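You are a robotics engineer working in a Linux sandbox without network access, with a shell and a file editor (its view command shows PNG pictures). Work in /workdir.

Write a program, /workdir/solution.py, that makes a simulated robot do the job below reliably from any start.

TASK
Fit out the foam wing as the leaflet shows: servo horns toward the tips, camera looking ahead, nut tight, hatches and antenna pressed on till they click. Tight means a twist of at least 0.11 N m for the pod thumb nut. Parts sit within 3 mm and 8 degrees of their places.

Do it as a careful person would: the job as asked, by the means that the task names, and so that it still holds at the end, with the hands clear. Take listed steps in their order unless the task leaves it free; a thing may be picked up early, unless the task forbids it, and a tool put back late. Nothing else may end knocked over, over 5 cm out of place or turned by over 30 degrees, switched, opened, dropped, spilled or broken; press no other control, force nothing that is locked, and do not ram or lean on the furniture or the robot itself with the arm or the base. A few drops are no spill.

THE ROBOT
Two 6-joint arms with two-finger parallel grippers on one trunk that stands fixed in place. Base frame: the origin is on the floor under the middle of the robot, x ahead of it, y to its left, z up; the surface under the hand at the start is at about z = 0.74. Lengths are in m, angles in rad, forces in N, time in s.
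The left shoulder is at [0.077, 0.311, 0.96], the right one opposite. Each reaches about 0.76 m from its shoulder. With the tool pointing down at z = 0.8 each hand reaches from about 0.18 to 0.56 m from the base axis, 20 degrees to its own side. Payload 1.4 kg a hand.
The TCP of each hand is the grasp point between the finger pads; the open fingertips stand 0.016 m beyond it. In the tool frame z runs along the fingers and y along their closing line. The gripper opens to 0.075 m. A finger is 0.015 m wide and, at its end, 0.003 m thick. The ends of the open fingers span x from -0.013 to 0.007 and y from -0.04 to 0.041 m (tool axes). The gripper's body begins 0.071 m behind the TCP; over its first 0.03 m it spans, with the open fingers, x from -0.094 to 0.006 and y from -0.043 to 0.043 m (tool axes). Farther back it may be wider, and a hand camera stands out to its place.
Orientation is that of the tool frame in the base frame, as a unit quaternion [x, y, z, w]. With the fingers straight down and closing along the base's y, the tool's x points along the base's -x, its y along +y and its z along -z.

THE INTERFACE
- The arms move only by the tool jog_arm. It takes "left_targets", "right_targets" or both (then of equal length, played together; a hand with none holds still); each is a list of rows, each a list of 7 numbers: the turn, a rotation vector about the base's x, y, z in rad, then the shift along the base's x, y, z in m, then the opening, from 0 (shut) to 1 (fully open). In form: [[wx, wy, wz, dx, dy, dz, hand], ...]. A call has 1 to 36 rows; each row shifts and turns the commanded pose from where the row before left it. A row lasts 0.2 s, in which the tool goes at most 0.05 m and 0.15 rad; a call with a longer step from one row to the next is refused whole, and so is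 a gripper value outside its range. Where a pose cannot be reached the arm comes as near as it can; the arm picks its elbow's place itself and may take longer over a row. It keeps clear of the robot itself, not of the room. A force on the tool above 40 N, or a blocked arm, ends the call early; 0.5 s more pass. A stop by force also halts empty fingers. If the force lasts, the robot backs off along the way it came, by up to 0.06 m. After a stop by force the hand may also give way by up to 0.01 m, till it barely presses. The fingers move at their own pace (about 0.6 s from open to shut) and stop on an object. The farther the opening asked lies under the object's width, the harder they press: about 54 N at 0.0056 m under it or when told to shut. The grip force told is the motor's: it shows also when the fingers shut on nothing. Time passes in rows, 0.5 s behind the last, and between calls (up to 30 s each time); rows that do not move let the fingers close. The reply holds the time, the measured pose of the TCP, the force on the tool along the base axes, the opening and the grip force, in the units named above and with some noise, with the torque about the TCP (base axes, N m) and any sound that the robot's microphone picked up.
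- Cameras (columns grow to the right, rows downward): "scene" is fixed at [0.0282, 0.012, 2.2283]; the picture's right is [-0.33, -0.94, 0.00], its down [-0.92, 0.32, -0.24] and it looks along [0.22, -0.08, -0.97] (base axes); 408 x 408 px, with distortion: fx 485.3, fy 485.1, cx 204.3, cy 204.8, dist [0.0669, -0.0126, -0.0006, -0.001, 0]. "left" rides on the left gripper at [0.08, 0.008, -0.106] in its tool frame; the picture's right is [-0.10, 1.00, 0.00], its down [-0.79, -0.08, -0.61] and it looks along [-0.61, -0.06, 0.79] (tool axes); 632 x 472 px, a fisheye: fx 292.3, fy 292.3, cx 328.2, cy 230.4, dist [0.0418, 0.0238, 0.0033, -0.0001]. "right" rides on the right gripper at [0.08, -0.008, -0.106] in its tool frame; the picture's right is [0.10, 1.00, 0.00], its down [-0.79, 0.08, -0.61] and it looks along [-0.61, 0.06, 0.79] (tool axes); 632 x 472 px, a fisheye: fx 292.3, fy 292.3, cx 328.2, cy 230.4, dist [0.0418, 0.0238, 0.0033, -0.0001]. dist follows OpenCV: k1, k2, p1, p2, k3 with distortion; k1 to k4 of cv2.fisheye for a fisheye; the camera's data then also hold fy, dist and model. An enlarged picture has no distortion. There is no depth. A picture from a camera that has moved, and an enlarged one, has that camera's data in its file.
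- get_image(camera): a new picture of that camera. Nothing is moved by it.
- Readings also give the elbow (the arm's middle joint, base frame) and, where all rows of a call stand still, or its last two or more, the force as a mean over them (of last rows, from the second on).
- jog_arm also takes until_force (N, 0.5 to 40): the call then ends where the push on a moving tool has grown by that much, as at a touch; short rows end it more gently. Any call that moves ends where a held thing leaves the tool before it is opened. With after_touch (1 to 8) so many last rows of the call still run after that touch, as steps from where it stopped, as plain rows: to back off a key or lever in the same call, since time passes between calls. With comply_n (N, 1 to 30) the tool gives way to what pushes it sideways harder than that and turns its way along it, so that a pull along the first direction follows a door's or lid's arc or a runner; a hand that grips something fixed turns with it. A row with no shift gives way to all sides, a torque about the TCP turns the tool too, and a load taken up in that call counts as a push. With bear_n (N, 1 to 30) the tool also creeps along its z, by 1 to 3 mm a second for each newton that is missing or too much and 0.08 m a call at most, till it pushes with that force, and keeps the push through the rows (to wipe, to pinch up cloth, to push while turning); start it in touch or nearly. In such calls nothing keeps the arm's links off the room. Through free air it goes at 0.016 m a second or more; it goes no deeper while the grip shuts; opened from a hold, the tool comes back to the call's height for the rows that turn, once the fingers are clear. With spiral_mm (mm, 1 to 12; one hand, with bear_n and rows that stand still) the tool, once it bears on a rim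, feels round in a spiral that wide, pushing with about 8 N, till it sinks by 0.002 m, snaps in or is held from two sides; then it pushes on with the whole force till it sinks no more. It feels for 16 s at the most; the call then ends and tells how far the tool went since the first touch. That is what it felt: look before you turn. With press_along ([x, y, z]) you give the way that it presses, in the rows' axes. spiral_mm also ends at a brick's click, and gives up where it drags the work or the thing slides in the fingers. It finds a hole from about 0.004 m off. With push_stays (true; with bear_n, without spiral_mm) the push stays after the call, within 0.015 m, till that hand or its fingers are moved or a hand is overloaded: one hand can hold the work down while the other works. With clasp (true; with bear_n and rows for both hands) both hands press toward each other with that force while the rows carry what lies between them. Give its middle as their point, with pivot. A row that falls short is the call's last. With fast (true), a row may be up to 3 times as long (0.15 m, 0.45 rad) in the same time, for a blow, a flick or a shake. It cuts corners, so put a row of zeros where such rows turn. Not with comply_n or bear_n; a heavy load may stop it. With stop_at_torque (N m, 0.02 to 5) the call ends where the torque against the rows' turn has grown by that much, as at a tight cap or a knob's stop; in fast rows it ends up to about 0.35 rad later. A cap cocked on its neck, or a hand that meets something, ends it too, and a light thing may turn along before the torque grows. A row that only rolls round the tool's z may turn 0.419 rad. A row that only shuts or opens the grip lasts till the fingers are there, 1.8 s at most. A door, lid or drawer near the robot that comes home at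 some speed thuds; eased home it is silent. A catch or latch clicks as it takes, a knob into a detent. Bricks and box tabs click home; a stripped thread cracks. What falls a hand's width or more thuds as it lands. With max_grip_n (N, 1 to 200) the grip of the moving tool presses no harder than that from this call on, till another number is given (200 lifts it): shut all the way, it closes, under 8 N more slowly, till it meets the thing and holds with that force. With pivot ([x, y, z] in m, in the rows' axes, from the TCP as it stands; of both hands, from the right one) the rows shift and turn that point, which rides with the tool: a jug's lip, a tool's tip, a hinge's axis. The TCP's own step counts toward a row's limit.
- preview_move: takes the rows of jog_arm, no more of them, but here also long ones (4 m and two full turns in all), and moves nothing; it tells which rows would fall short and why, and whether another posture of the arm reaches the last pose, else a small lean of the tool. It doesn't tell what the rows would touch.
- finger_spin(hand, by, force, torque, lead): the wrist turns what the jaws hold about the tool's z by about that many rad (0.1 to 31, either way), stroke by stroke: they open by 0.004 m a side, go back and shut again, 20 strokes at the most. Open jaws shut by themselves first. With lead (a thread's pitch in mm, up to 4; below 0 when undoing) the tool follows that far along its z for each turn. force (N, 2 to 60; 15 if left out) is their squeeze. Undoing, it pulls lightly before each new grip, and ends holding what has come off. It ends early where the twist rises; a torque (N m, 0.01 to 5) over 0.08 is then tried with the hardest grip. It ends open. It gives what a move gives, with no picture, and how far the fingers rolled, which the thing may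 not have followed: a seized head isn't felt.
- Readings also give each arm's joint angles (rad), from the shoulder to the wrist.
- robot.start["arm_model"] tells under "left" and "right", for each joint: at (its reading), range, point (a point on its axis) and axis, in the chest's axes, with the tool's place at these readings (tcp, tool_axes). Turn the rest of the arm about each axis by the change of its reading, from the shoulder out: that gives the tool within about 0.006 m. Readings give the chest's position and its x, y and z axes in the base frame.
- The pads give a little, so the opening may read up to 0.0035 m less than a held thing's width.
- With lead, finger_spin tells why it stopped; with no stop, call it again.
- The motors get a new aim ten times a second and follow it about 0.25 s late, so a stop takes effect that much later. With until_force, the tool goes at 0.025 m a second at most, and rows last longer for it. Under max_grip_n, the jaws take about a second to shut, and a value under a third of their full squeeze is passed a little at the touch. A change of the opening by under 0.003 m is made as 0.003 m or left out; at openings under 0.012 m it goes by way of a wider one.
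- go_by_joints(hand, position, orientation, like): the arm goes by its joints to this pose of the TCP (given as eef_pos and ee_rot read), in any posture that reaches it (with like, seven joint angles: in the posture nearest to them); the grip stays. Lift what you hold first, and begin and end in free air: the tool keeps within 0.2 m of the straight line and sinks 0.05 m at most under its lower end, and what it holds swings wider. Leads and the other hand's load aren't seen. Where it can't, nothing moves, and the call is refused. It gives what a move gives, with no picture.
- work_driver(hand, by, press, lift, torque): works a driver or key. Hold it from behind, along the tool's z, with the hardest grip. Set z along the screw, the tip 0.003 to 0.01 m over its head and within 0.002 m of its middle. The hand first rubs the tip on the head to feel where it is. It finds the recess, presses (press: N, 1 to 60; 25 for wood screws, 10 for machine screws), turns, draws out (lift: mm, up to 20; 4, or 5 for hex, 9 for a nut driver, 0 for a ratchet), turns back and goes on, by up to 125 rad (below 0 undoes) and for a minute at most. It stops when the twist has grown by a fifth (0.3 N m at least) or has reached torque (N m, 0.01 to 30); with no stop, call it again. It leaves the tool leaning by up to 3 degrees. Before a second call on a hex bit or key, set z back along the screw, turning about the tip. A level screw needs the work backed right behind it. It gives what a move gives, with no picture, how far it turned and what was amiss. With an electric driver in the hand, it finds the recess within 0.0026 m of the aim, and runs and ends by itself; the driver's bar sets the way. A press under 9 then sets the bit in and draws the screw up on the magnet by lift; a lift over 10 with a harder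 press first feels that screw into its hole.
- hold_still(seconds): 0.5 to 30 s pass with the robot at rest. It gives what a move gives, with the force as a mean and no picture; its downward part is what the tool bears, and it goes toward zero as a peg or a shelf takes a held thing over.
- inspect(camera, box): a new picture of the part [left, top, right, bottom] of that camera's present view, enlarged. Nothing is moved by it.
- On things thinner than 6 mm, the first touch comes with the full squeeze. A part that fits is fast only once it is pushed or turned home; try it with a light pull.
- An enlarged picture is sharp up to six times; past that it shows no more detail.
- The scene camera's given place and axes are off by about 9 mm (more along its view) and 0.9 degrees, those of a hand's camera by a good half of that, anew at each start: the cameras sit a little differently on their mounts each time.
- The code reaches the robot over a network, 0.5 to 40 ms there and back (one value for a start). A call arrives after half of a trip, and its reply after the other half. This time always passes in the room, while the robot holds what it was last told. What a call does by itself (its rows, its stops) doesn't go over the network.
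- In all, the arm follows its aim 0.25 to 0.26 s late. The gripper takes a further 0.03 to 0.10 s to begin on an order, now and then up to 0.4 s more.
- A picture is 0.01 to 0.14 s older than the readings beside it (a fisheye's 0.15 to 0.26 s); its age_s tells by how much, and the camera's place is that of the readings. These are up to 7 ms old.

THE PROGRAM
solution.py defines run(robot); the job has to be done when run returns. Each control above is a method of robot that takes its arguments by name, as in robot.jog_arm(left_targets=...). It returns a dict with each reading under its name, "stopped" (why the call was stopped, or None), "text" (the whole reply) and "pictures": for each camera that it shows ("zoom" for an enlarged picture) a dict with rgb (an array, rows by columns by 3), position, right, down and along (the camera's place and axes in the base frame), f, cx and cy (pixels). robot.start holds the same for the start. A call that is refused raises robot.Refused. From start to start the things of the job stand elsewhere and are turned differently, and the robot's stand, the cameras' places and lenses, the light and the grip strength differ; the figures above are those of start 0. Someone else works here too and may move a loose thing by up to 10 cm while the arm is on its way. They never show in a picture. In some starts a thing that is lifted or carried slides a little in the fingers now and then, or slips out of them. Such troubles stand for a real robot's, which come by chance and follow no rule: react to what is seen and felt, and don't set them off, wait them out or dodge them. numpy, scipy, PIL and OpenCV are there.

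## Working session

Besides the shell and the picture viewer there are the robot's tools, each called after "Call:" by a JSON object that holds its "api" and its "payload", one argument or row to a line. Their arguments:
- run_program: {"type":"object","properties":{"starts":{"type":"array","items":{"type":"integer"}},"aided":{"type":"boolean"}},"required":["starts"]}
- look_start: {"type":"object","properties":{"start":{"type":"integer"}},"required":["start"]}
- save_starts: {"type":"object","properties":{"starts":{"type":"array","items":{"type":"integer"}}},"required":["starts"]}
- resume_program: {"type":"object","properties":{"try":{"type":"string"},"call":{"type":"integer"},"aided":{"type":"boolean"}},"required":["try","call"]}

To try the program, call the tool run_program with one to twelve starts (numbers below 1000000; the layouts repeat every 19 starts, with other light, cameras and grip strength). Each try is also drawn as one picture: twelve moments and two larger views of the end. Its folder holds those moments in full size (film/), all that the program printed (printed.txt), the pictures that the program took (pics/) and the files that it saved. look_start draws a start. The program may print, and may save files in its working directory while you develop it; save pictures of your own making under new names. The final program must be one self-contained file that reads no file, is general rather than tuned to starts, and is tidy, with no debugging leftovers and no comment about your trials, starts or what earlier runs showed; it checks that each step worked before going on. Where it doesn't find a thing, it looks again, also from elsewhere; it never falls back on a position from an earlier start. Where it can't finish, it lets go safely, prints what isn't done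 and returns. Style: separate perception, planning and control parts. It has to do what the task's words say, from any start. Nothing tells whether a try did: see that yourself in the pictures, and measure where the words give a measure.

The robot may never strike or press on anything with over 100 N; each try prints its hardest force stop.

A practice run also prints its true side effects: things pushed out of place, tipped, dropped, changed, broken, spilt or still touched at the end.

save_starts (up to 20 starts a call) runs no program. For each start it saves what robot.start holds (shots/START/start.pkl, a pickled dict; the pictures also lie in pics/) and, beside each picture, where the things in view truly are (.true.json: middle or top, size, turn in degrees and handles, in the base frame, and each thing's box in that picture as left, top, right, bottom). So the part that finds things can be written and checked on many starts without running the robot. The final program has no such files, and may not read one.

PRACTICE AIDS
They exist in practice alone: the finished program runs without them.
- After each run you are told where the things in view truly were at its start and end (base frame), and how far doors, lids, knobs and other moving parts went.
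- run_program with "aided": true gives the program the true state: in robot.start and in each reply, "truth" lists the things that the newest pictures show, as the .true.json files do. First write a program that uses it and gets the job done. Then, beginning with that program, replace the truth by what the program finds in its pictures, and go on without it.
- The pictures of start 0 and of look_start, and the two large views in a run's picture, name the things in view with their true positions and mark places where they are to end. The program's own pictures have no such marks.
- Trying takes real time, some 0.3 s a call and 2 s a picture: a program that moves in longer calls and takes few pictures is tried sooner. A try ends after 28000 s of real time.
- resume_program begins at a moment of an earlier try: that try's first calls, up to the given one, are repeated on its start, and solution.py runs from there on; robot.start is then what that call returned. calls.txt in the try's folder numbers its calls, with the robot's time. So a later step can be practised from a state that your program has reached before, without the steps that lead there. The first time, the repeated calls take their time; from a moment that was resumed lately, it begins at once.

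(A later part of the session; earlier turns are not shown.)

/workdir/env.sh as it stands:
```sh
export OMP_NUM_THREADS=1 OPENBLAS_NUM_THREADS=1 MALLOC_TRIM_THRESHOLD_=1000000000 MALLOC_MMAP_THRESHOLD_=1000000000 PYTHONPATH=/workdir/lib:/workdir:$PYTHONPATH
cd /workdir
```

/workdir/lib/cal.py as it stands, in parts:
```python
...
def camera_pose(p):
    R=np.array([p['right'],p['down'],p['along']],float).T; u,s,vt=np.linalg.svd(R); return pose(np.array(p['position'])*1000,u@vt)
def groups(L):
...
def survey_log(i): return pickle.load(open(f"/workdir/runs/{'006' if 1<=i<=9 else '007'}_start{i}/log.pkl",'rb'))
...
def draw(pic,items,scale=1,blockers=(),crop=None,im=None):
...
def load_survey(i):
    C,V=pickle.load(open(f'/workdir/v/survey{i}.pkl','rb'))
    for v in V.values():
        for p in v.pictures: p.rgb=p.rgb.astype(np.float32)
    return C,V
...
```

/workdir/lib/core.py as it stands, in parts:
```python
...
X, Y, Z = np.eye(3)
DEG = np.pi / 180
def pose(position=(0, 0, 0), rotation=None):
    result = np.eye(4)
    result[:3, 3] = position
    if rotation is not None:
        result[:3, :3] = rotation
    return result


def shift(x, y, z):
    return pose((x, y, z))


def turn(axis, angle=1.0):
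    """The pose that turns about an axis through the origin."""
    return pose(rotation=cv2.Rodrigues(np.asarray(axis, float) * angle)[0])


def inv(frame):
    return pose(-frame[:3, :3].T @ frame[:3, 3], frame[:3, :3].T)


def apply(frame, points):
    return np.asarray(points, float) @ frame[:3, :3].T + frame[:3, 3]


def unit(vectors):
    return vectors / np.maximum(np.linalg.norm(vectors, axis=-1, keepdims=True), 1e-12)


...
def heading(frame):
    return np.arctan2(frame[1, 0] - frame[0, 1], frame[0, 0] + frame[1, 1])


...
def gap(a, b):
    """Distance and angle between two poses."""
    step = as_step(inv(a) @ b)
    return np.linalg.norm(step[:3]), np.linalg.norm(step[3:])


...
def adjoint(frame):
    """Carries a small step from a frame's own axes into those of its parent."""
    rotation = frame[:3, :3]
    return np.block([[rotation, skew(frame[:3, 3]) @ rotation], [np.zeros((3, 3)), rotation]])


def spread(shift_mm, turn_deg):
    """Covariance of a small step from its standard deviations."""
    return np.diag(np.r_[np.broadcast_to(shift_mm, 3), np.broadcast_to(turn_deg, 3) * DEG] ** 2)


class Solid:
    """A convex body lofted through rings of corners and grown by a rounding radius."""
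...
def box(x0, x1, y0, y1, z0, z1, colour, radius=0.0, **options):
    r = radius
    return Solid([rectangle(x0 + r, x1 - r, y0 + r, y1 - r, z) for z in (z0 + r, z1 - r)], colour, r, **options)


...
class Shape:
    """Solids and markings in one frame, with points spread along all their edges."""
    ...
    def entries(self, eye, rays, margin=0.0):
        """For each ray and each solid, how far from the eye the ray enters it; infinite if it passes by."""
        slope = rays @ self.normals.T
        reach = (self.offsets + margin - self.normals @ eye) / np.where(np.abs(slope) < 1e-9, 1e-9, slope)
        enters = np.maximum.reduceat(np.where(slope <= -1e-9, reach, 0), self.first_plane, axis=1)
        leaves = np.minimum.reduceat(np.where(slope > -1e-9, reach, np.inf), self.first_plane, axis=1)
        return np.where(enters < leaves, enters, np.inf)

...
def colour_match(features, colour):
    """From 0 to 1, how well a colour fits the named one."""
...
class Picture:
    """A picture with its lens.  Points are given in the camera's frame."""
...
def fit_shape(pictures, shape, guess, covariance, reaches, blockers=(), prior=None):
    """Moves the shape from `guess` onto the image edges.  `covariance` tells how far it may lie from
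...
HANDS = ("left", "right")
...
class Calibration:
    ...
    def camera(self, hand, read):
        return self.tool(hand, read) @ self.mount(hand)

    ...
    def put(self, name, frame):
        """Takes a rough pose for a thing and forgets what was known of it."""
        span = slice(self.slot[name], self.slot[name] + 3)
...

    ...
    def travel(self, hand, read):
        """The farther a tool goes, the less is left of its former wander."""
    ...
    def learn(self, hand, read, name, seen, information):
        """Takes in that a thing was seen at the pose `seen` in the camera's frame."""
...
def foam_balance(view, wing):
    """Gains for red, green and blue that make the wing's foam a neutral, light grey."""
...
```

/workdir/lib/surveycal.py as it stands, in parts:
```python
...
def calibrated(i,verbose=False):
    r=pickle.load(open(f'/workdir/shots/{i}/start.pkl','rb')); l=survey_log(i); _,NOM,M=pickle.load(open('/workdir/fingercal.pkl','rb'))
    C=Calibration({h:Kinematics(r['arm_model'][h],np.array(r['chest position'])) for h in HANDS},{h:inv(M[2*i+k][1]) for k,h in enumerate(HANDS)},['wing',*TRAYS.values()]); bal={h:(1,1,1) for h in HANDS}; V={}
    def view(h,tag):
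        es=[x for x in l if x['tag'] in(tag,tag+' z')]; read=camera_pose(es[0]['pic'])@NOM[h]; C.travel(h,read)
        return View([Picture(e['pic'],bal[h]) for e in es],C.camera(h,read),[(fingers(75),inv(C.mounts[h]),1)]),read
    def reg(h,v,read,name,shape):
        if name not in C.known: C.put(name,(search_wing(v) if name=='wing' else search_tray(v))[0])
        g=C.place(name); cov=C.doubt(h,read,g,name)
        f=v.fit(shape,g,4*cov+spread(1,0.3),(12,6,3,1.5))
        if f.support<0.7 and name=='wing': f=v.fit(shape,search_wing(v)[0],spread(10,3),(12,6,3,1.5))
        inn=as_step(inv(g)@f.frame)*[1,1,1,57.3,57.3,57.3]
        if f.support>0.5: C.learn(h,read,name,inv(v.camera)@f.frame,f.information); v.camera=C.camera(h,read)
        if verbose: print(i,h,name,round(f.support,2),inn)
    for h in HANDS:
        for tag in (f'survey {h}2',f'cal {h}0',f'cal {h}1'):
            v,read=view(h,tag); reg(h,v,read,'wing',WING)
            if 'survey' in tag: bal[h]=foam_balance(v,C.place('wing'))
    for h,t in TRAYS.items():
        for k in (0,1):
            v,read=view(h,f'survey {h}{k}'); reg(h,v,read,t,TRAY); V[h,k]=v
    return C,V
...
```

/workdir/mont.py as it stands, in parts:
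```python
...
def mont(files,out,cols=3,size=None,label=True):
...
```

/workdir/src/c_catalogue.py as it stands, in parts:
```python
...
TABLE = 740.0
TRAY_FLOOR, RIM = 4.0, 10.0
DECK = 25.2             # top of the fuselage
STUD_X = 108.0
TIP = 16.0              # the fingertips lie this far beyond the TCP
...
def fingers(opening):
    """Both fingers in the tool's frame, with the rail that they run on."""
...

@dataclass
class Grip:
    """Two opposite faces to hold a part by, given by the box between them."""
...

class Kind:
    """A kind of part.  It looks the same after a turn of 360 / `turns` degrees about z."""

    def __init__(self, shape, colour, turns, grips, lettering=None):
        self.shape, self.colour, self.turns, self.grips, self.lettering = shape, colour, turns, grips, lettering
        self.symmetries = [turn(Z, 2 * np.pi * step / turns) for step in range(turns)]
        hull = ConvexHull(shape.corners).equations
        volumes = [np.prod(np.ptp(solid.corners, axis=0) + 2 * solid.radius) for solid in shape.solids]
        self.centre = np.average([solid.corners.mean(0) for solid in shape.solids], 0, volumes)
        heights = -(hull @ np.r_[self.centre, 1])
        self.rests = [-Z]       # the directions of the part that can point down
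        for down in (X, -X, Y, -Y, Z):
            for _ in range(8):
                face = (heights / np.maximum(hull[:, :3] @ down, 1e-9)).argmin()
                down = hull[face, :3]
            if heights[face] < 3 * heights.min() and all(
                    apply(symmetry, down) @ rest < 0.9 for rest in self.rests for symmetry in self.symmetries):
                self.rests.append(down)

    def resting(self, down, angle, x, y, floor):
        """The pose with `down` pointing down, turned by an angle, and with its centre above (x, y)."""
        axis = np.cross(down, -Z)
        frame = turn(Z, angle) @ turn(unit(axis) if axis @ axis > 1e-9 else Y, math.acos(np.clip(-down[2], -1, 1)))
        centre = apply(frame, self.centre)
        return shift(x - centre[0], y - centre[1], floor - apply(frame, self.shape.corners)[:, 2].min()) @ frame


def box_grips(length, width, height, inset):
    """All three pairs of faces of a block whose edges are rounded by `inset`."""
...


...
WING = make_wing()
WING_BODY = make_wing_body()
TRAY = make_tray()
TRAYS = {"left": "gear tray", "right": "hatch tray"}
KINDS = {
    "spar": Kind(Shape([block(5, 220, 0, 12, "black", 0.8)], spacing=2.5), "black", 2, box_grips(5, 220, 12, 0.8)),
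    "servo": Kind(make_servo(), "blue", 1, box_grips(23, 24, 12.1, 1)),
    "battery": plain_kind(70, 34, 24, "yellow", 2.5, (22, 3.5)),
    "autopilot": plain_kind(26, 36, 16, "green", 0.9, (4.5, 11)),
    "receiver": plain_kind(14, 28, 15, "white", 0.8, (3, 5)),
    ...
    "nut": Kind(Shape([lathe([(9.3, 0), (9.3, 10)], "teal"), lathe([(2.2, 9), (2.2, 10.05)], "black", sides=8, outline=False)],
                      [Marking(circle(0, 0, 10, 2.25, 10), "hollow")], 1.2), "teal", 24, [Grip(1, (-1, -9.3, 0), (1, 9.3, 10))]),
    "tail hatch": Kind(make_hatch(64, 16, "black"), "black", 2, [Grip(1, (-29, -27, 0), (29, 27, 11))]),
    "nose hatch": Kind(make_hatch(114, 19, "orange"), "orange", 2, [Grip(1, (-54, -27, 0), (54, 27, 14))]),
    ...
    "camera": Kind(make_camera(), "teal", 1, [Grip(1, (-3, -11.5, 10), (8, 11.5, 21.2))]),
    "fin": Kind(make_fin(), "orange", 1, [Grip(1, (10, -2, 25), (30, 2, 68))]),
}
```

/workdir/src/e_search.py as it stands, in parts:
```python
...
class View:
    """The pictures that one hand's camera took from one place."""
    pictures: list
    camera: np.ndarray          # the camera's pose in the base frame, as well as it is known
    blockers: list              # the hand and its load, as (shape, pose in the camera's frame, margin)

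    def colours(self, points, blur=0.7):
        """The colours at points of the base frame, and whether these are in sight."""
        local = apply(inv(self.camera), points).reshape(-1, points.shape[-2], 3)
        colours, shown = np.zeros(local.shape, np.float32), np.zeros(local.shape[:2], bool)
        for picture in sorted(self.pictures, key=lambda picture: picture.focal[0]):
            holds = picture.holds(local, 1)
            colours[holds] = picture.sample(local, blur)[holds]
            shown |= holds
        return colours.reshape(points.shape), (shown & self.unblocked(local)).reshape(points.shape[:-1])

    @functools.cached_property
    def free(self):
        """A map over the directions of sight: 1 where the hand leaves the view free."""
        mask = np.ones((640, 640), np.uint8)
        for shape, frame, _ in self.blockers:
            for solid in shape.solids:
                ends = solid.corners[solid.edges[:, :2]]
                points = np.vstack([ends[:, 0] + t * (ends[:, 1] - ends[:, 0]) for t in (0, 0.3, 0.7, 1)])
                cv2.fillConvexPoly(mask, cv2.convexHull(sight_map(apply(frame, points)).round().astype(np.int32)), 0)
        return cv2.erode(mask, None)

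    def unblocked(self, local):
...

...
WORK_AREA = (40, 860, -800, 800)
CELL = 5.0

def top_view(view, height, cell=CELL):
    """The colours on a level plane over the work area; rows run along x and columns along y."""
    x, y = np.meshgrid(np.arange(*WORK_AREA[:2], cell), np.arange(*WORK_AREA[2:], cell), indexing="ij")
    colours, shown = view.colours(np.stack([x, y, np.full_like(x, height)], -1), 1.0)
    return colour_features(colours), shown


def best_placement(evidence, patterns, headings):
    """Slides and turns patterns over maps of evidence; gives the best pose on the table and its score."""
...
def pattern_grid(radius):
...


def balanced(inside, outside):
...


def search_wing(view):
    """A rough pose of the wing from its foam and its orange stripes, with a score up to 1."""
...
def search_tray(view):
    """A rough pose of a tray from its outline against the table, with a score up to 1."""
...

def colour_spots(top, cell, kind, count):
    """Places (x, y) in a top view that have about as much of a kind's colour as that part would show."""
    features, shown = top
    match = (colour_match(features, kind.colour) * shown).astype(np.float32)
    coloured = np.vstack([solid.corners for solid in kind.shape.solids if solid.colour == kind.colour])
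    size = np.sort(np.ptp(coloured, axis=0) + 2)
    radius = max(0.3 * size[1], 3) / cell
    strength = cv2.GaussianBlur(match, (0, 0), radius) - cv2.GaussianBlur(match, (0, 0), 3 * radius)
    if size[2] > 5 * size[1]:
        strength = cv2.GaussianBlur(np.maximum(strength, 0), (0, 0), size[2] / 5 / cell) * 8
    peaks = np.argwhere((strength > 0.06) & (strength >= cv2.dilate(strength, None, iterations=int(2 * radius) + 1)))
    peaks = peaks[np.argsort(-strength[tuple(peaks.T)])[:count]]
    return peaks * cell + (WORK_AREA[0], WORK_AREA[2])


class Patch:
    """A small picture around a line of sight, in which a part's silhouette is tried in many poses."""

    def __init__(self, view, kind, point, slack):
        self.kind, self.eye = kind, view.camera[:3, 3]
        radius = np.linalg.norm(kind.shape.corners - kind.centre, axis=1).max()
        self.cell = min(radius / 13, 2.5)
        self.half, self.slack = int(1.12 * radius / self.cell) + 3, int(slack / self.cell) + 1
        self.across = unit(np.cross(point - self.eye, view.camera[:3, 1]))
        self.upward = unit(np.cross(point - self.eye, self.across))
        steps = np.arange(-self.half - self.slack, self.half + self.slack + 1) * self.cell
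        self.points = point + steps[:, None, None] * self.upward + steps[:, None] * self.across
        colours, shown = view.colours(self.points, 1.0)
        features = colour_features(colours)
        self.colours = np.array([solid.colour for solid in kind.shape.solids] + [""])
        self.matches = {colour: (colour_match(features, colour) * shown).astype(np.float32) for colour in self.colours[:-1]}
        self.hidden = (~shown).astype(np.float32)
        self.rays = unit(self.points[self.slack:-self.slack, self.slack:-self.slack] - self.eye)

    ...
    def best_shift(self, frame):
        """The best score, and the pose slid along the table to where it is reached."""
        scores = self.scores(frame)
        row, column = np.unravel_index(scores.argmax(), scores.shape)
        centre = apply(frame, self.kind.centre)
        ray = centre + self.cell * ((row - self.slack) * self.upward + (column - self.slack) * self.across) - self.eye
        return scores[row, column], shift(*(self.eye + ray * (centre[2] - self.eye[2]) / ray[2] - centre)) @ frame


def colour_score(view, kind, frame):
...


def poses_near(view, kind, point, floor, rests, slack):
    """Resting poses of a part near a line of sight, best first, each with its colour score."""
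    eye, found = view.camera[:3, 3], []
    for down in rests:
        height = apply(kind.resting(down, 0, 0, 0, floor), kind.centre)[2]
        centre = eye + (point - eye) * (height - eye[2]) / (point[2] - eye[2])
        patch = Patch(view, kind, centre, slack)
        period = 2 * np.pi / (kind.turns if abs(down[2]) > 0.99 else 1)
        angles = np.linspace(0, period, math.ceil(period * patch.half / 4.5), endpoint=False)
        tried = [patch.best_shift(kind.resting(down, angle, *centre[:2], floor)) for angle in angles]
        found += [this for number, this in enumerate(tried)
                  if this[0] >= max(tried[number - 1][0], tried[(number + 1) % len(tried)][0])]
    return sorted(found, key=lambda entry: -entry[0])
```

```bash
cd /workdir; source env.sh
python3 - <<'E'
s=open('src/c_catalogue.py').read()
a=s.index("@dataclass\nclass Grip")
s=s[:a]+'''def make_tray_body(holders):
    return Shape(TRAY.solids + [box(x - a, x + a, y - b, y + b, 0, top, "tray") for x, y, a, b, top in holders], spacing=50)


def make_leaflet():
    """The origin lies in the middle of the card's foot, with x toward its back."""
    return Shape([Solid([[(0, y, 0), (150, y, 0), (150, y, 275), (125, y, 275)] for y in (-225, 225)], "white")], spacing=50)


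'''+s[a:]
a=s.index("class Kind:"); b=s.index("        hull = ConvexHull")
s=s[:a]+'''class Kind:
    """A kind of part.  It is the same after a turn of 360 / `turns` degrees about z, and also upside
    down if it is reversible.  `lettering` gives the half sizes of the print on its top."""

    def __init__(self, shape, colour, turns, grips, lettering=None, reversible=False, stands=True):
        self.shape, self.colour, self.turns, self.grips = shape, colour, turns, grips
        self.lettering, self.stands = lettering, stands
        self.symmetries = [turn(Z, 2 * np.pi * step / turns) for step in range(turns)]
        if reversible:
            self.symmetries += [shift(0, 0, shape.high[2]) @ turn(Y, np.pi) @ other for other in self.symmetries]
        coloured = np.vstack([solid.corners for solid in shape.solids if solid.colour == colour])
        self.spot, self.spot_size = (coloured.min(0) + coloured.max(0)) / 2, np.sort(np.ptp(coloured, axis=0) + 2)
'''+s[b:]
s=s.replace("apply(symmetry, down) @ rest < 0.9","symmetry[:3, :3] @ down @ rest < 0.9")
s=s.replace('''        """The pose with `down` pointing down, turned by an angle, and with its centre above (x, y)."""''','''        """The pose with `down` pointing down, turned by an angle, and with its coloured spot above (x, y)."""''')
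s=s.replace('''        centre = apply(frame, self.centre)
        return shift(x - centre[0], y - centre[1],''','''        spot = apply(frame, self.spot)
        return shift(x - spot[0], y - spot[1],''')
s=s.replace('''"black", 2, box_grips(5, 220, 12, 0.8)),''','''"black", 2, box_grips(5, 220, 12, 0.8),
                 reversible=True),''')
s=s.replace('''1.2), "teal", 24, [Grip(1, (-1, -9.3, 0), (1, 9.3, 10))]),''','''1.2), "teal", 24,
                [Grip(1, (-1, -9.3, 0), (1, 9.3, 10))], reversible=True),''')
s=s.replace('''[Grip(1, (10, -2, 25), (30, 2, 68))]),
}''','''[Grip(1, (18, -2, 46), (36, 2, 77)), Grip(1, (-20, -2, 14), (29, 2, 32)),
                                         Grip(0, (-29.8, -2, 0), (29.8, 2, 21))], stands=False),
}


@dataclass
class Tray:
    name: str
    body: Shape
    holders: list       # the kinds of part that it has holders for, each with its pose in the tray


TRAYS = {
    "left": Tray("gear tray", make_tray_body([(19.7, -61.9, 23, 5, 16), (101.7, -61.9, 23, 5, 16), (81.9, 20.1, 2, 2, 12)]),
                 [("fin", shift(19.7, -61.9, TRAY_FLOOR)), ("fin", shift(101.7, -61.9, TRAY_FLOOR)),
                  ("pod", shift(81.9, 20.1, TRAY_FLOOR))]),
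    "right": Tray("hatch tray", make_tray_body([(-82, 67.9, 10, 5.5, 12), (98, 67.9, 10, 5.5, 12), (35, -59, 2.5, 2.5, 12)]),
                  [("spar", shift(8, 67.9, TRAY_FLOOR) @ turn(Z, np.pi / 2))]),
}


@dataclass
class Seat:
    """A part's place in the wing.  The part may be let go when it is still `spare` above it."""
    name: str
    kind: str
    frame: np.ndarray
    rim: float          # how far the part sinks from first touching the wing
    spare: float
    fit: str = "pocket"


def pocket(name, kind, x, y, floor, rim, angle=0.0):
    return Seat(name, kind, shift(x, y, floor) @ turn(Z, angle), rim - floor, max(rim - floor - 4.5, 0))


SEATS = [
    Seat("spar", "spar", shift(20, 0, 12), DECK - 12, 3),
    pocket("left servo", "servo", 63, 122, 7, 15, np.pi),
    pocket("right servo", "servo", 63, -122, 7, 15),
    pocket("battery", "battery", -61.1, 0, 10.2, DECK),
    pocket("autopilot", "autopilot", 46.9, 0, 17.2, DECK),
    pocket("radio receiver", "receiver", -7, 0, 17.2, DECK),
    pocket("motor driver", "motor driver", 75.1, 0, 17.2, DECK),
    pocket("video transmitter", "transmitter", -11, -72, 15, 22),
    pocket("satellite receiver", "satellite", -11, 72, 15, 22),
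    Seat("motor pod", "pod", shift(STUD_X, 0, DECK), 12, 0, "stud"),
    Seat("thumb nut", "nut", shift(STUD_X, 0, DECK + 3.5), 8.5, 3, "thread"),
    Seat("tail hatch", "tail hatch", shift(59, 0, DECK), 8, 0, "click"),
    Seat("nose hatch", "nose hatch", shift(-47, 0, DECK), 9, 0, "click"),
    Seat("antenna", "antenna", shift(-11, -72, 29), 8, 0, "click"),
    pocket("camera", "camera", -123.2, 0, 17.2, DECK),
    Seat("left fin", "fin", shift(79.2, 202, 4), 16, 0),
    Seat("right fin", "fin", shift(79.2, -202, 4), 16, 0),
]''')
s=s.replace('''TRAYS = {"left": "gear tray", "right": "hatch tray"}''','''LEAFLET = make_leaflet()
SHELF = Shape([box(-200, 160, -425, 425, 843, 895, "black")], spacing=1000)      # the robot's own, in the base frame''')
open('src/c_catalogue.py','w').write(s)

s=open('src/e_search.py').read()
s=s.replace('''    blockers: list              # the hand and its load, as (shape, pose in the camera's frame, margin)
''','''    blockers: list              # the hand and its load, as (shape, pose in the camera's frame, margin)
    hand: str = None
    read: np.ndarray = None     # the tool's pose as the arm read it

    def behind(self, things):
        """The same view, less what these (shape, pose) cover."""
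        extra = [(shape, inv(self.camera) @ frame, 0) for shape, frame in things]
        return View(self.pictures, self.camera, self.blockers + extra, self.hand, self.read)
''')
s=s.replace("1 where the hand leaves the view free","1 where the blockers leave the view free")
a=s.index("def colour_spots")
s=s[:a]+'''def search_leaflet(view, wing):
    """The pose of the leaflet's foot, which is looked for behind the wing, with a score up to 1."""
    x, y = pattern_grid(260)
    card, before = (x > 0) & (x < 30) & (np.abs(y) < 200), (x < 0) & (x > -30) & (np.abs(y) < 230)
    beside = (x > 0) & (x < 30) & (np.abs(np.abs(y) - 240) < 15)
    features, shown = top_view(view, TABLE)
    behind = apply(inv(wing), table_grid(TABLE, CELL))[..., 0] > 150
    evidence = (1 - 2 * colour_match(features, "table")) * shown * behind
    return best_placement([evidence], [balanced(card, before | beside) / 2], heading(wing) + np.arange(-30, 31, 3) * DEG)


def table_outline(top):
    """A mask over a top view: the hull of the table top that shows in it."""
    features, shown = top
    bare = cv2.morphologyEx(((colour_match(features, "table") > 0.7) & shown).astype(np.uint8), cv2.MORPH_OPEN, np.ones((9, 9)))
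    if bare.any():
        cv2.fillConvexPoly(bare, cv2.convexHull(cv2.findNonZero(bare)), 1)
    return bare > 0


def colour_spots(top, cell, kind, count):
    """Places (x, y) in a top view that have about as much of a kind's colour as that part would show."""
    features, shown = top
    match = (colour_match(features, kind.colour) * shown).astype(np.float32)
    radius = max(0.3 * kind.spot_size[1], 3) / cell
    strength = cv2.GaussianBlur(match, (0, 0), radius) - cv2.GaussianBlur(match, (0, 0), 3 * radius)
    if kind.spot_size[2] > 5 * kind.spot_size[1]:
        strength = cv2.GaussianBlur(np.maximum(strength, 0), (0, 0), kind.spot_size[2] / 5 / cell) * 8
    peaks = np.argwhere((strength > 0.04) & (strength >= cv2.dilate(strength, None, iterations=int(2 * radius) + 1)))
    peaks = peaks[np.argsort(-strength[tuple(peaks.T)])[:count]]
    return peaks * cell + (WORK_AREA[0], WORK_AREA[2])


'''+s[s.index("class Patch:"):]
s=s.replace('''def top_view(view, height, cell=CELL):
    """The colours on a level plane over the work area; rows run along x and columns along y."""
    x, y = np.meshgrid(np.arange(*WORK_AREA[:2], cell), np.arange(*WORK_AREA[2:], cell), indexing="ij")
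    colours, shown = view.colours(np.stack([x, y, np.full_like(x, height)], -1), 1.0)
''','''def table_grid(height, cell):
    """Points on a level plane over the work area; rows run along x and columns along y."""
    x, y = np.meshgrid(np.arange(*WORK_AREA[:2], cell), np.arange(*WORK_AREA[2:], cell), indexing="ij")
    return np.stack([x, y, np.full_like(x, height)], -1)


def top_view(view, height, cell=CELL):
    colours, shown = view.colours(table_grid(height, cell), 1.0)
''')
s=s.replace("kind.shape.corners - kind.centre, axis=1).max()\n        self.cell = min(radius / 13, 2.5)","kind.shape.corners - kind.spot, axis=1).max()\n        self.cell = min(kind.shape.extent / 14, 2.5)")
s=s.replace("        self.hidden = (~shown).astype(np.float32)\n","")
s=s.replace("self.kind.centre","self.kind.spot").replace("kind.centre","kind.spot")
s+='''

def resting_doubt(kind, frame, slide, spin, lift, lean):
    """The covariance of a lying part's pose: in mm and degrees along the table, then off it."""
    carry = adjoint(inv(frame) @ shift(*apply(frame, kind.centre)))
    return carry @ spread((slide, slide, lift), (lean, lean, spin)) @ carry.T


def settle_on_edges(view, kind, frame, blockers=()):
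    """Fits a part near a resting pose, letting it lean only where the edges ask for that.
    Gives how likely it is that the part is there, from 0 to 1, and its pose."""
    reach = np.clip(np.linalg.norm(view.camera[:3, 3] - frame[:3, 3]) / 300, 0.6, 1.2) * np.array([4, 2, 1.2])
    fit = view.fit(kind.shape, frame, resting_doubt(kind, frame, 4, 8, 1.5, 1), reach, blockers)
    if 0.25 < fit.support < 0.72:
        leaning = view.fit(kind.shape, fit.frame, resting_doubt(kind, fit.frame, 4, 8, 4, 10), np.r_[reach[0], reach], blockers)
        fit = leaning if leaning.support > fit.support + 0.07 else fit
    return max(colour_score(view, kind, fit.frame), 0) ** 0.5 * fit.support, fit.frame


SURE, LIKELY = 0.62, 0.42


def identify(view, kind, point, floor, blockers=(), thorough=False):
    """The likeliest pose of a part near a line of sight, as settle_on_edges gives it."""
    best = (0.0, None)
    for down in kind.rests:
        for colour, frame in poses_near(view, kind, point, floor, down, max(7, 0.2 * kind.spot_size[2]))[:2]:
            if colour > 0.25:
                score, frame = settle_on_edges(view, kind, frame, blockers)
                best = max(best, (score * (1 if down[2] < -0.99 else 0.92), frame), key=lambda entry: entry[0])
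        if best[0] > SURE and not thorough:
            break
    return best


def lettering_contrast(view, kind, frame):
    """How strongly print shows where a part in this pose has its lettering, or None if that is out of sight."""
    a, b = kind.lettering
    x, y = np.meshgrid(np.arange(-a, a, 0.4), np.arange(-b, b, 0.4))
    points = apply(frame, np.stack([x, y, np.full_like(x, kind.shape.high[2])], -1))
    colours, shown = view.colours(points)
    if unit(view.camera[:3, 3] - points.mean((0, 1))) @ frame[:3, 2] < 0.3 or shown.mean() < 0.7:
        return None
    brightness = np.log(colours + 10)
    detail = np.abs(brightness - cv2.GaussianBlur(brightness, (0, 0), 4)).max(-1)
    return float(np.percentile(detail[shown], 75))
'''
a=s.index("def poses_near"); b=s.index("def resting_doubt")
s=s[:a]+'''def poses_near(view, kind, point, floor, down, slack):
    """Poses of a part near a line of sight with `down` pointing down, best first, each with its colour score."""
    eye, height = view.camera[:3, 3], apply(kind.resting(down, 0, 0, 0, floor), kind.spot)[2]
    spot = eye + (point - eye) * (height - eye[2]) / (point[2] - eye[2])
    patch = Patch(view, kind, spot, slack)
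    period = 2 * np.pi / (kind.turns if abs(down[2]) > 0.99 else 1)
    angles = np.linspace(0, period, math.ceil(period * patch.half / 4.5), endpoint=False)
    tried = [patch.best_shift(kind.resting(down, angle, *spot[:2], floor)) for angle in angles]
    peaks = [this for number, this in enumerate(tried)
             if this[0] >= max(tried[number - 1][0], tried[(number + 1) % len(tried)][0])]
    return sorted(peaks, key=lambda entry: -entry[0])


'''+s[b:]
open('src/e_search.py','w').write(s)
import os
os.rename('src/g_arm.py','src/h_arm.py')
E
cat > src/g_scene.py <<'E'
# ======================================================================================
# Perception: what is known of the scene
# ======================================================================================


@dataclass(eq=False)
class Part:
    name: str                   # of its kind
    bearer: str = None          # "table", "wing" or a hand; None while it has not been found
    frame: np.ndarray = None    # its pose in the base frame, or in the frame of the wing or the hand
    score: float = 0.0          # how well it has been seen where it lies
    seat: Seat = None           # where it has been fitted

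    @property
    def kind(self):
        return KINDS[self.name]


def camera_pose(shot):
    left, _, right = np.linalg.svd(np.array([shot["right"], shot["down"], shot["along"]], float).T)
    return pose(np.array(shot["position"]) * 1000, left @ right)


def tool_pose(reply, hand):
    return pose(np.array(reply[f"{hand}_eef_pos"]) * 1000, Rotation.from_quat(reply[f"{hand}_ee_rot"]).as_matrix())


class Scene:
    """Where the wing, the trays, the leaflet and the parts are."""

    def __init__(self, calibration, nominal_mounts):
        self.calibration, self.nominal_mounts = calibration, nominal_mounts
        self.parts = [Part(seat.kind) for seat in SEATS]
        self.balance = {}
        self.leaflet = None
        self.wing_seen = False      # whether the latest view bore out the wing's place

    @property
    def wing(self):
        return self.calibration.place("wing")

    def where(self, part):
        return part.frame if part.bearer == "table" else self.wing @ part.frame

    def load(self, hand):
        return next((part for part in self.parts if part.bearer == hand), None)

    def lying(self, *left_out):
        """The (shape, pose) of the parts that lie about or sit in the wing."""
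        return [(part.kind.shape, self.where(part)) for part in self.parts
                if part.bearer in ("table", "wing") and part not in left_out]

    def trays(self):
        return [(tray, self.calibration.place(tray.name)) for tray in TRAYS.values() if tray.name in self.calibration.known]

    def furniture(self):
        """The (shape, pose) of all that is not a part."""
        things = [(SHELF, np.eye(4))] + [(tray.body, frame) for tray, frame in self.trays()]
        things += [(WING_BODY, self.wing)] if "wing" in self.calibration.known else []
        return things + ([(LEAFLET, self.leaflet)] if self.leaflet is not None else [])

    def floor(self, point):
        """The height of what a part near this point would lie on."""
        for _, frame in self.trays():
            if np.all(np.abs(apply(inv(frame), point)[:2]) < TRAY.high[:2]):
                return TABLE + TRAY_FLOOR
        above = apply(inv(self.wing), (*point[:2], TABLE + 100))
        return TABLE + 100 - min(WING_BODY.entries(above, -Z[None]).min(), 100)

    def blockers(self, point, radius, *left_out):
        return [(shape, frame, 1) for shape, frame in self.lying(*left_out)
                if np.linalg.norm(apply(frame, shape.middle) - point) < radius + shape.extent]

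    def observe(self, hand, shots, opening):
        """Makes a view of a hand's pictures and corrects the calibration by the wing and the trays in it."""
        read = camera_pose(shots[-1]) @ inv(self.nominal_mounts[hand])
        self.calibration.travel(hand, read)
        blockers = [(fingers(round(opening)), inv(self.calibration.mounts[hand]), 1)]
        view = View([Picture(shot, self.balance.get(hand, (1, 1, 1))) for shot in shots],
                    self.calibration.camera(hand, read), blockers, hand, read)
        if part := self.load(hand):
            self.follow_load(view, part)
        self.wing_seen = "wing" in self.calibration.known and self.register(view, "wing", WING)
        for tray, _ in self.trays():
            self.register(view, tray.name, TRAY)
        return view

    def register(self, view, name, shape):
        """Fits the wing or a tray where it is thought to be; tells whether it is there."""
        frame = self.calibration.place(name)
        doubt = 4 * self.calibration.doubt(view.hand, view.read, frame, name) + spread(1, 0.3)
        error = math.sqrt(np.trace(doubt[:3, :3]) + np.trace(doubt[3:, 3:]) * 100 ** 2)
        reaches = [reach for reach in (12, 6) if reach < 1.5 * error] + [3, 1.5, 1]
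        fit = view.fit(shape, frame, doubt, reaches, self.blockers(frame[:3, 3], shape.extent))
        if fit.seen < 120 or fit.support < 0.55:
            return False
        self.calibration.learn(view.hand, view.read, name, inv(view.camera) @ fit.frame, fit.information)
        view.camera = self.calibration.camera(view.hand, view.read)
        return True

    def find_anew(self, view, name):
        """Searches a view for the wing or a tray without regard to where it was."""
        shape = WING if name == "wing" else TRAY
        others = [(TRAY, frame) for tray, frame in self.trays() if tray.name != name]
        frame, _ = search_wing(view) if name == "wing" else search_tray(view.behind(others))
        fit = view.fit(shape, frame, spread(12, 3), (12, 6, 3, 1.5), self.blockers(frame[:3, 3], shape.extent))
        if fit.seen < 500 or fit.support < 0.6:
            return False
        self.calibration.put(name, fit.frame)
        self.calibration.learn(view.hand, view.read, name, inv(view.camera) @ fit.frame, fit.information)
        view.camera = self.calibration.camera(view.hand, view.read)
        return True

    def follow_load(self, view, part):
        """Measures how a hand holds its part.  The pads leave it little freedom across them."""
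        mount = self.calibration.mount(view.hand)
        carry = adjoint(inv(part.frame) @ shift(0, 0, TIP - 4))
        fits = [fit_shape(view.pictures, part.kind.shape, inv(mount) @ part.frame,
                          carry @ spread((slide, 0.7, slide), (1.2, swing, 1.2)) @ carry.T, reaches, view.blockers)
                for slide, swing, reaches in ((1.5, 3, (2.5, 1.2, 0.7)), (5, 12, (7, 4, 2.5, 1.2, 0.7)))]
        fit = fits[fits[1].support > fits[0].support + 0.04]
        part.score = fit.support
        if fit.support > 0.4:
            part.frame = mount @ fit.frame
        view.blockers.append((part.kind.shape, inv(mount) @ part.frame, 1.5))

    def refit(self, view, part, slide=3, spin=4):
        """Fits a lying part where it is thought to be; tells whether it is there."""
        frame, kind = self.where(part), part.kind
        fit = view.fit(kind.shape, frame, resting_doubt(kind, frame, slide, spin, 1.5, 1.5), (2 * slide, slide, 1.5, 0.8),
                       self.blockers(frame[:3, 3], 80, part))
        if fit.support < 0.55 or fit.seen < 25 or colour_score(view, kind, fit.frame) < 0.15:
            return False
        part.frame = fit.frame if part.bearer == "table" else inv(self.wing) @ fit.frame
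        return True

    def take_in(self, part, score, frame):
        if score > max(LIKELY, part.score):
            part.bearer, part.frame, part.score = "table", frame, score

    def search(self, view, parts):
        """Looks for parts in a view: in the trays' holders first, then wherever their colours show."""
        for tray, place in self.trays():
            for name, frame in tray.holders:
                part = min((part for part in parts if part.name == name), key=lambda part: part.score, default=None)
                if part and all(gap(other, place @ frame)[0] > 12 for _, other in self.lying()):
                    score, found = settle_on_edges(view, part.kind, place @ frame, self.blockers(place[:3, 3], 200))
                    if gap(found, place @ frame)[0] < 6:
                        self.take_in(part, score + 0.1, found)
        features, shown = top_view(view, TABLE + 14, 2.0)
        shown &= table_outline((features, shown))
        grid = apply(inv(view.camera), table_grid(TABLE + 14, 2.0))
        for part in sorted(parts, key=lambda part: part.kind.colour in ("black", "white", "gold")):
            if part.score > SURE:
                continue
            rest = view.behind(self.lying(*[other for other in self.parts if other.score < SURE and not other.seat])
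                               + ([(LEAFLET, self.leaflet)] if self.leaflet is not None else []))
            for spot in colour_spots((features, shown & rest.unblocked(grid)), 2.0, part.kind, 5):
                point = np.r_[spot, TABLE + 14]
                self.take_in(part, *identify(rest, part.kind, point, self.floor(point)))
                if part.score > SURE:
                    break


E
python3 - <<'E'
s=open('/workdir/lib/surveycal.py').read()
s=s.replace("*TRAYS.values()]","*[t.name for t in TRAYS.values()]]").replace("reg(h,v,read,t,TRAY)","reg(h,v,read,t.name,TRAY)")
open('/workdir/lib/surveycal.py','w').write(s)
E
python3 build.py; cat > t2.py <<'E'
from cal import *
import time
_,NOM,M=pickle.load(open('/workdir/fingercal.pkl','rb'))
ims=[]
for i in map(int,sys.argv[1:]):
    C,V=load_survey(i); S=Scene(C,{h:inv(NOM[h]) for h in HANDS}); l=survey_log(i)
    e=[e for e in l if e['tag']=='survey left2'][0]; v=View([Picture(e['pic'])],C.camera('left',camera_pose(e['pic'])@NOM['left']),V['left',0].blockers)
    v.pictures=[Picture(e['pic'],foam_balance(v,S.wing))]
    S.leaflet,sc=search_leaflet(v,S.wing); f=inv(S.wing)@S.leaflet; print(i,'leaflet',f[:2,3],round(heading(f)/DEG),round(sc,2))
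    for h in HANDS:
        t0=time.time(); parts=[p for p in S.parts if (h=='right')==(p.name in('spar','nut','antenna','tail hatch','nose hatch'))]
        S.search(V[h,0],parts); s0=[p.score for p in parts]
        S.search(V[h,1],parts)
        print(i,h,'%.1fs'%(time.time()-t0),' | '.join(f"{p.name[:5]} {a:.2f}"+(f">{p.score:.2f}" if p.score>a else '')+('*' if p.bearer and p.frame[2,2]<0.95 else '') for p,a in zip(parts,s0)))
        v=V[h,0]; ims.append(draw(v.pictures[1],[(p.kind.shape,inv(v.camera)@p.frame) for p in parts if p.bearer],1.5,v.blockers,crop=660))
mont(ims,f'v/s{sys.argv[1]}.png',3)
E
python3 t2.py 0 1 3 > v/o0.txt & python3 t2.py 4 5 10 > v/o1.txt; wait; cat v/o0.txt v/o1.txt
```

```text
0 leaflet [249.9   -3.54] -6 0.62
0 left 80.6s servo 0.65 | servo 0.61 | batte 0.60 | autop 0.66 | recei 0.75* | motor 0.74 | trans 0.61>0.75 | satel 0.44* | pod 0.78 | camer 0.48>0.59 | fin 0.58>0.60 | fin 0.59>0.60
0 right 17.6s spar 0.76 | nut 0.65 | tail  0.75 | nose  0.81 | anten 0.00>0.45*
1 leaflet [ 226.06 -118.07] 0 0.54
1 left 70.8s servo 0.62 | servo 0.61>0.69 | batte 0.83 | autop 0.74 | recei 0.46>0.64 | motor 0.74 | trans 0.72 | satel 0.00>0.43* | pod 0.79 | camer 0.63 | fin 0.58 | fin 0.46>0.55
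1 right 7.7s spar 0.75 | nut 0.70 | tail  0.62>0.66 | nose  0.83 | anten 0.63*
3 leaflet [222.35 -56.78] 3 0.48
3 left 87.1s servo 0.65 | servo 0.65 | batte 0.56 | autop 0.74 | recei 0.55* | motor 0.72 | trans 0.65 | satel 0.00 | pod 0.00>0.48 | camer 0.00>0.52 | fin 0.57>0.58 | fin 0.47>0.58
3 right 14.9s spar 0.63 | nut 0.68 | tail  0.70 | nose  0.82 | anten 0.59>0.67*
4 leaflet [200.19  70.95] 0 0.57
4 left 87.0s servo 0.69 | servo 0.60>0.69 | batte 0.82 | autop 0.64* | recei 0.52 | motor 0.82 | trans 0.64 | satel 0.00 | pod 0.78 | camer 0.00>0.57 | fin 0.54>0.55 | fin 0.59
4 right 12.1s spar 0.81 | nut 0.00>0.61 | tail  0.70 | nose  0.81 | anten 0.00>0.71*
5 leaflet [202.59 -59.3 ] 6 0.55
5 left 64.3s servo 0.68 | servo 0.60 | batte 0.78 | autop 0.74 | recei 0.72 | motor 0.76 | trans 0.73 | satel 0.44* | pod 0.77 | camer 0.00>0.62 | fin 0.57>0.61 | fin 0.64
5 right 17.1s spar 0.80 | nut 0.68 | tail  0.76 | nose  0.83 | anten 0.61*
10 leaflet [205.02   3.07] 0 0.79
10 left 51.2s servo 0.68 | servo 0.62>0.62 | batte 0.74 | autop 0.69 | recei 0.82 | motor 0.69 | trans 0.61* | satel 0.00 | pod 0.77 | camer 0.00>0.51 | fin 0.50>0.65 | fin 0.61
10 right 15.7s spar 0.51>0.75 | nut 0.65 | tail  0.72 | nose  0.79 | anten 0.62*
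```

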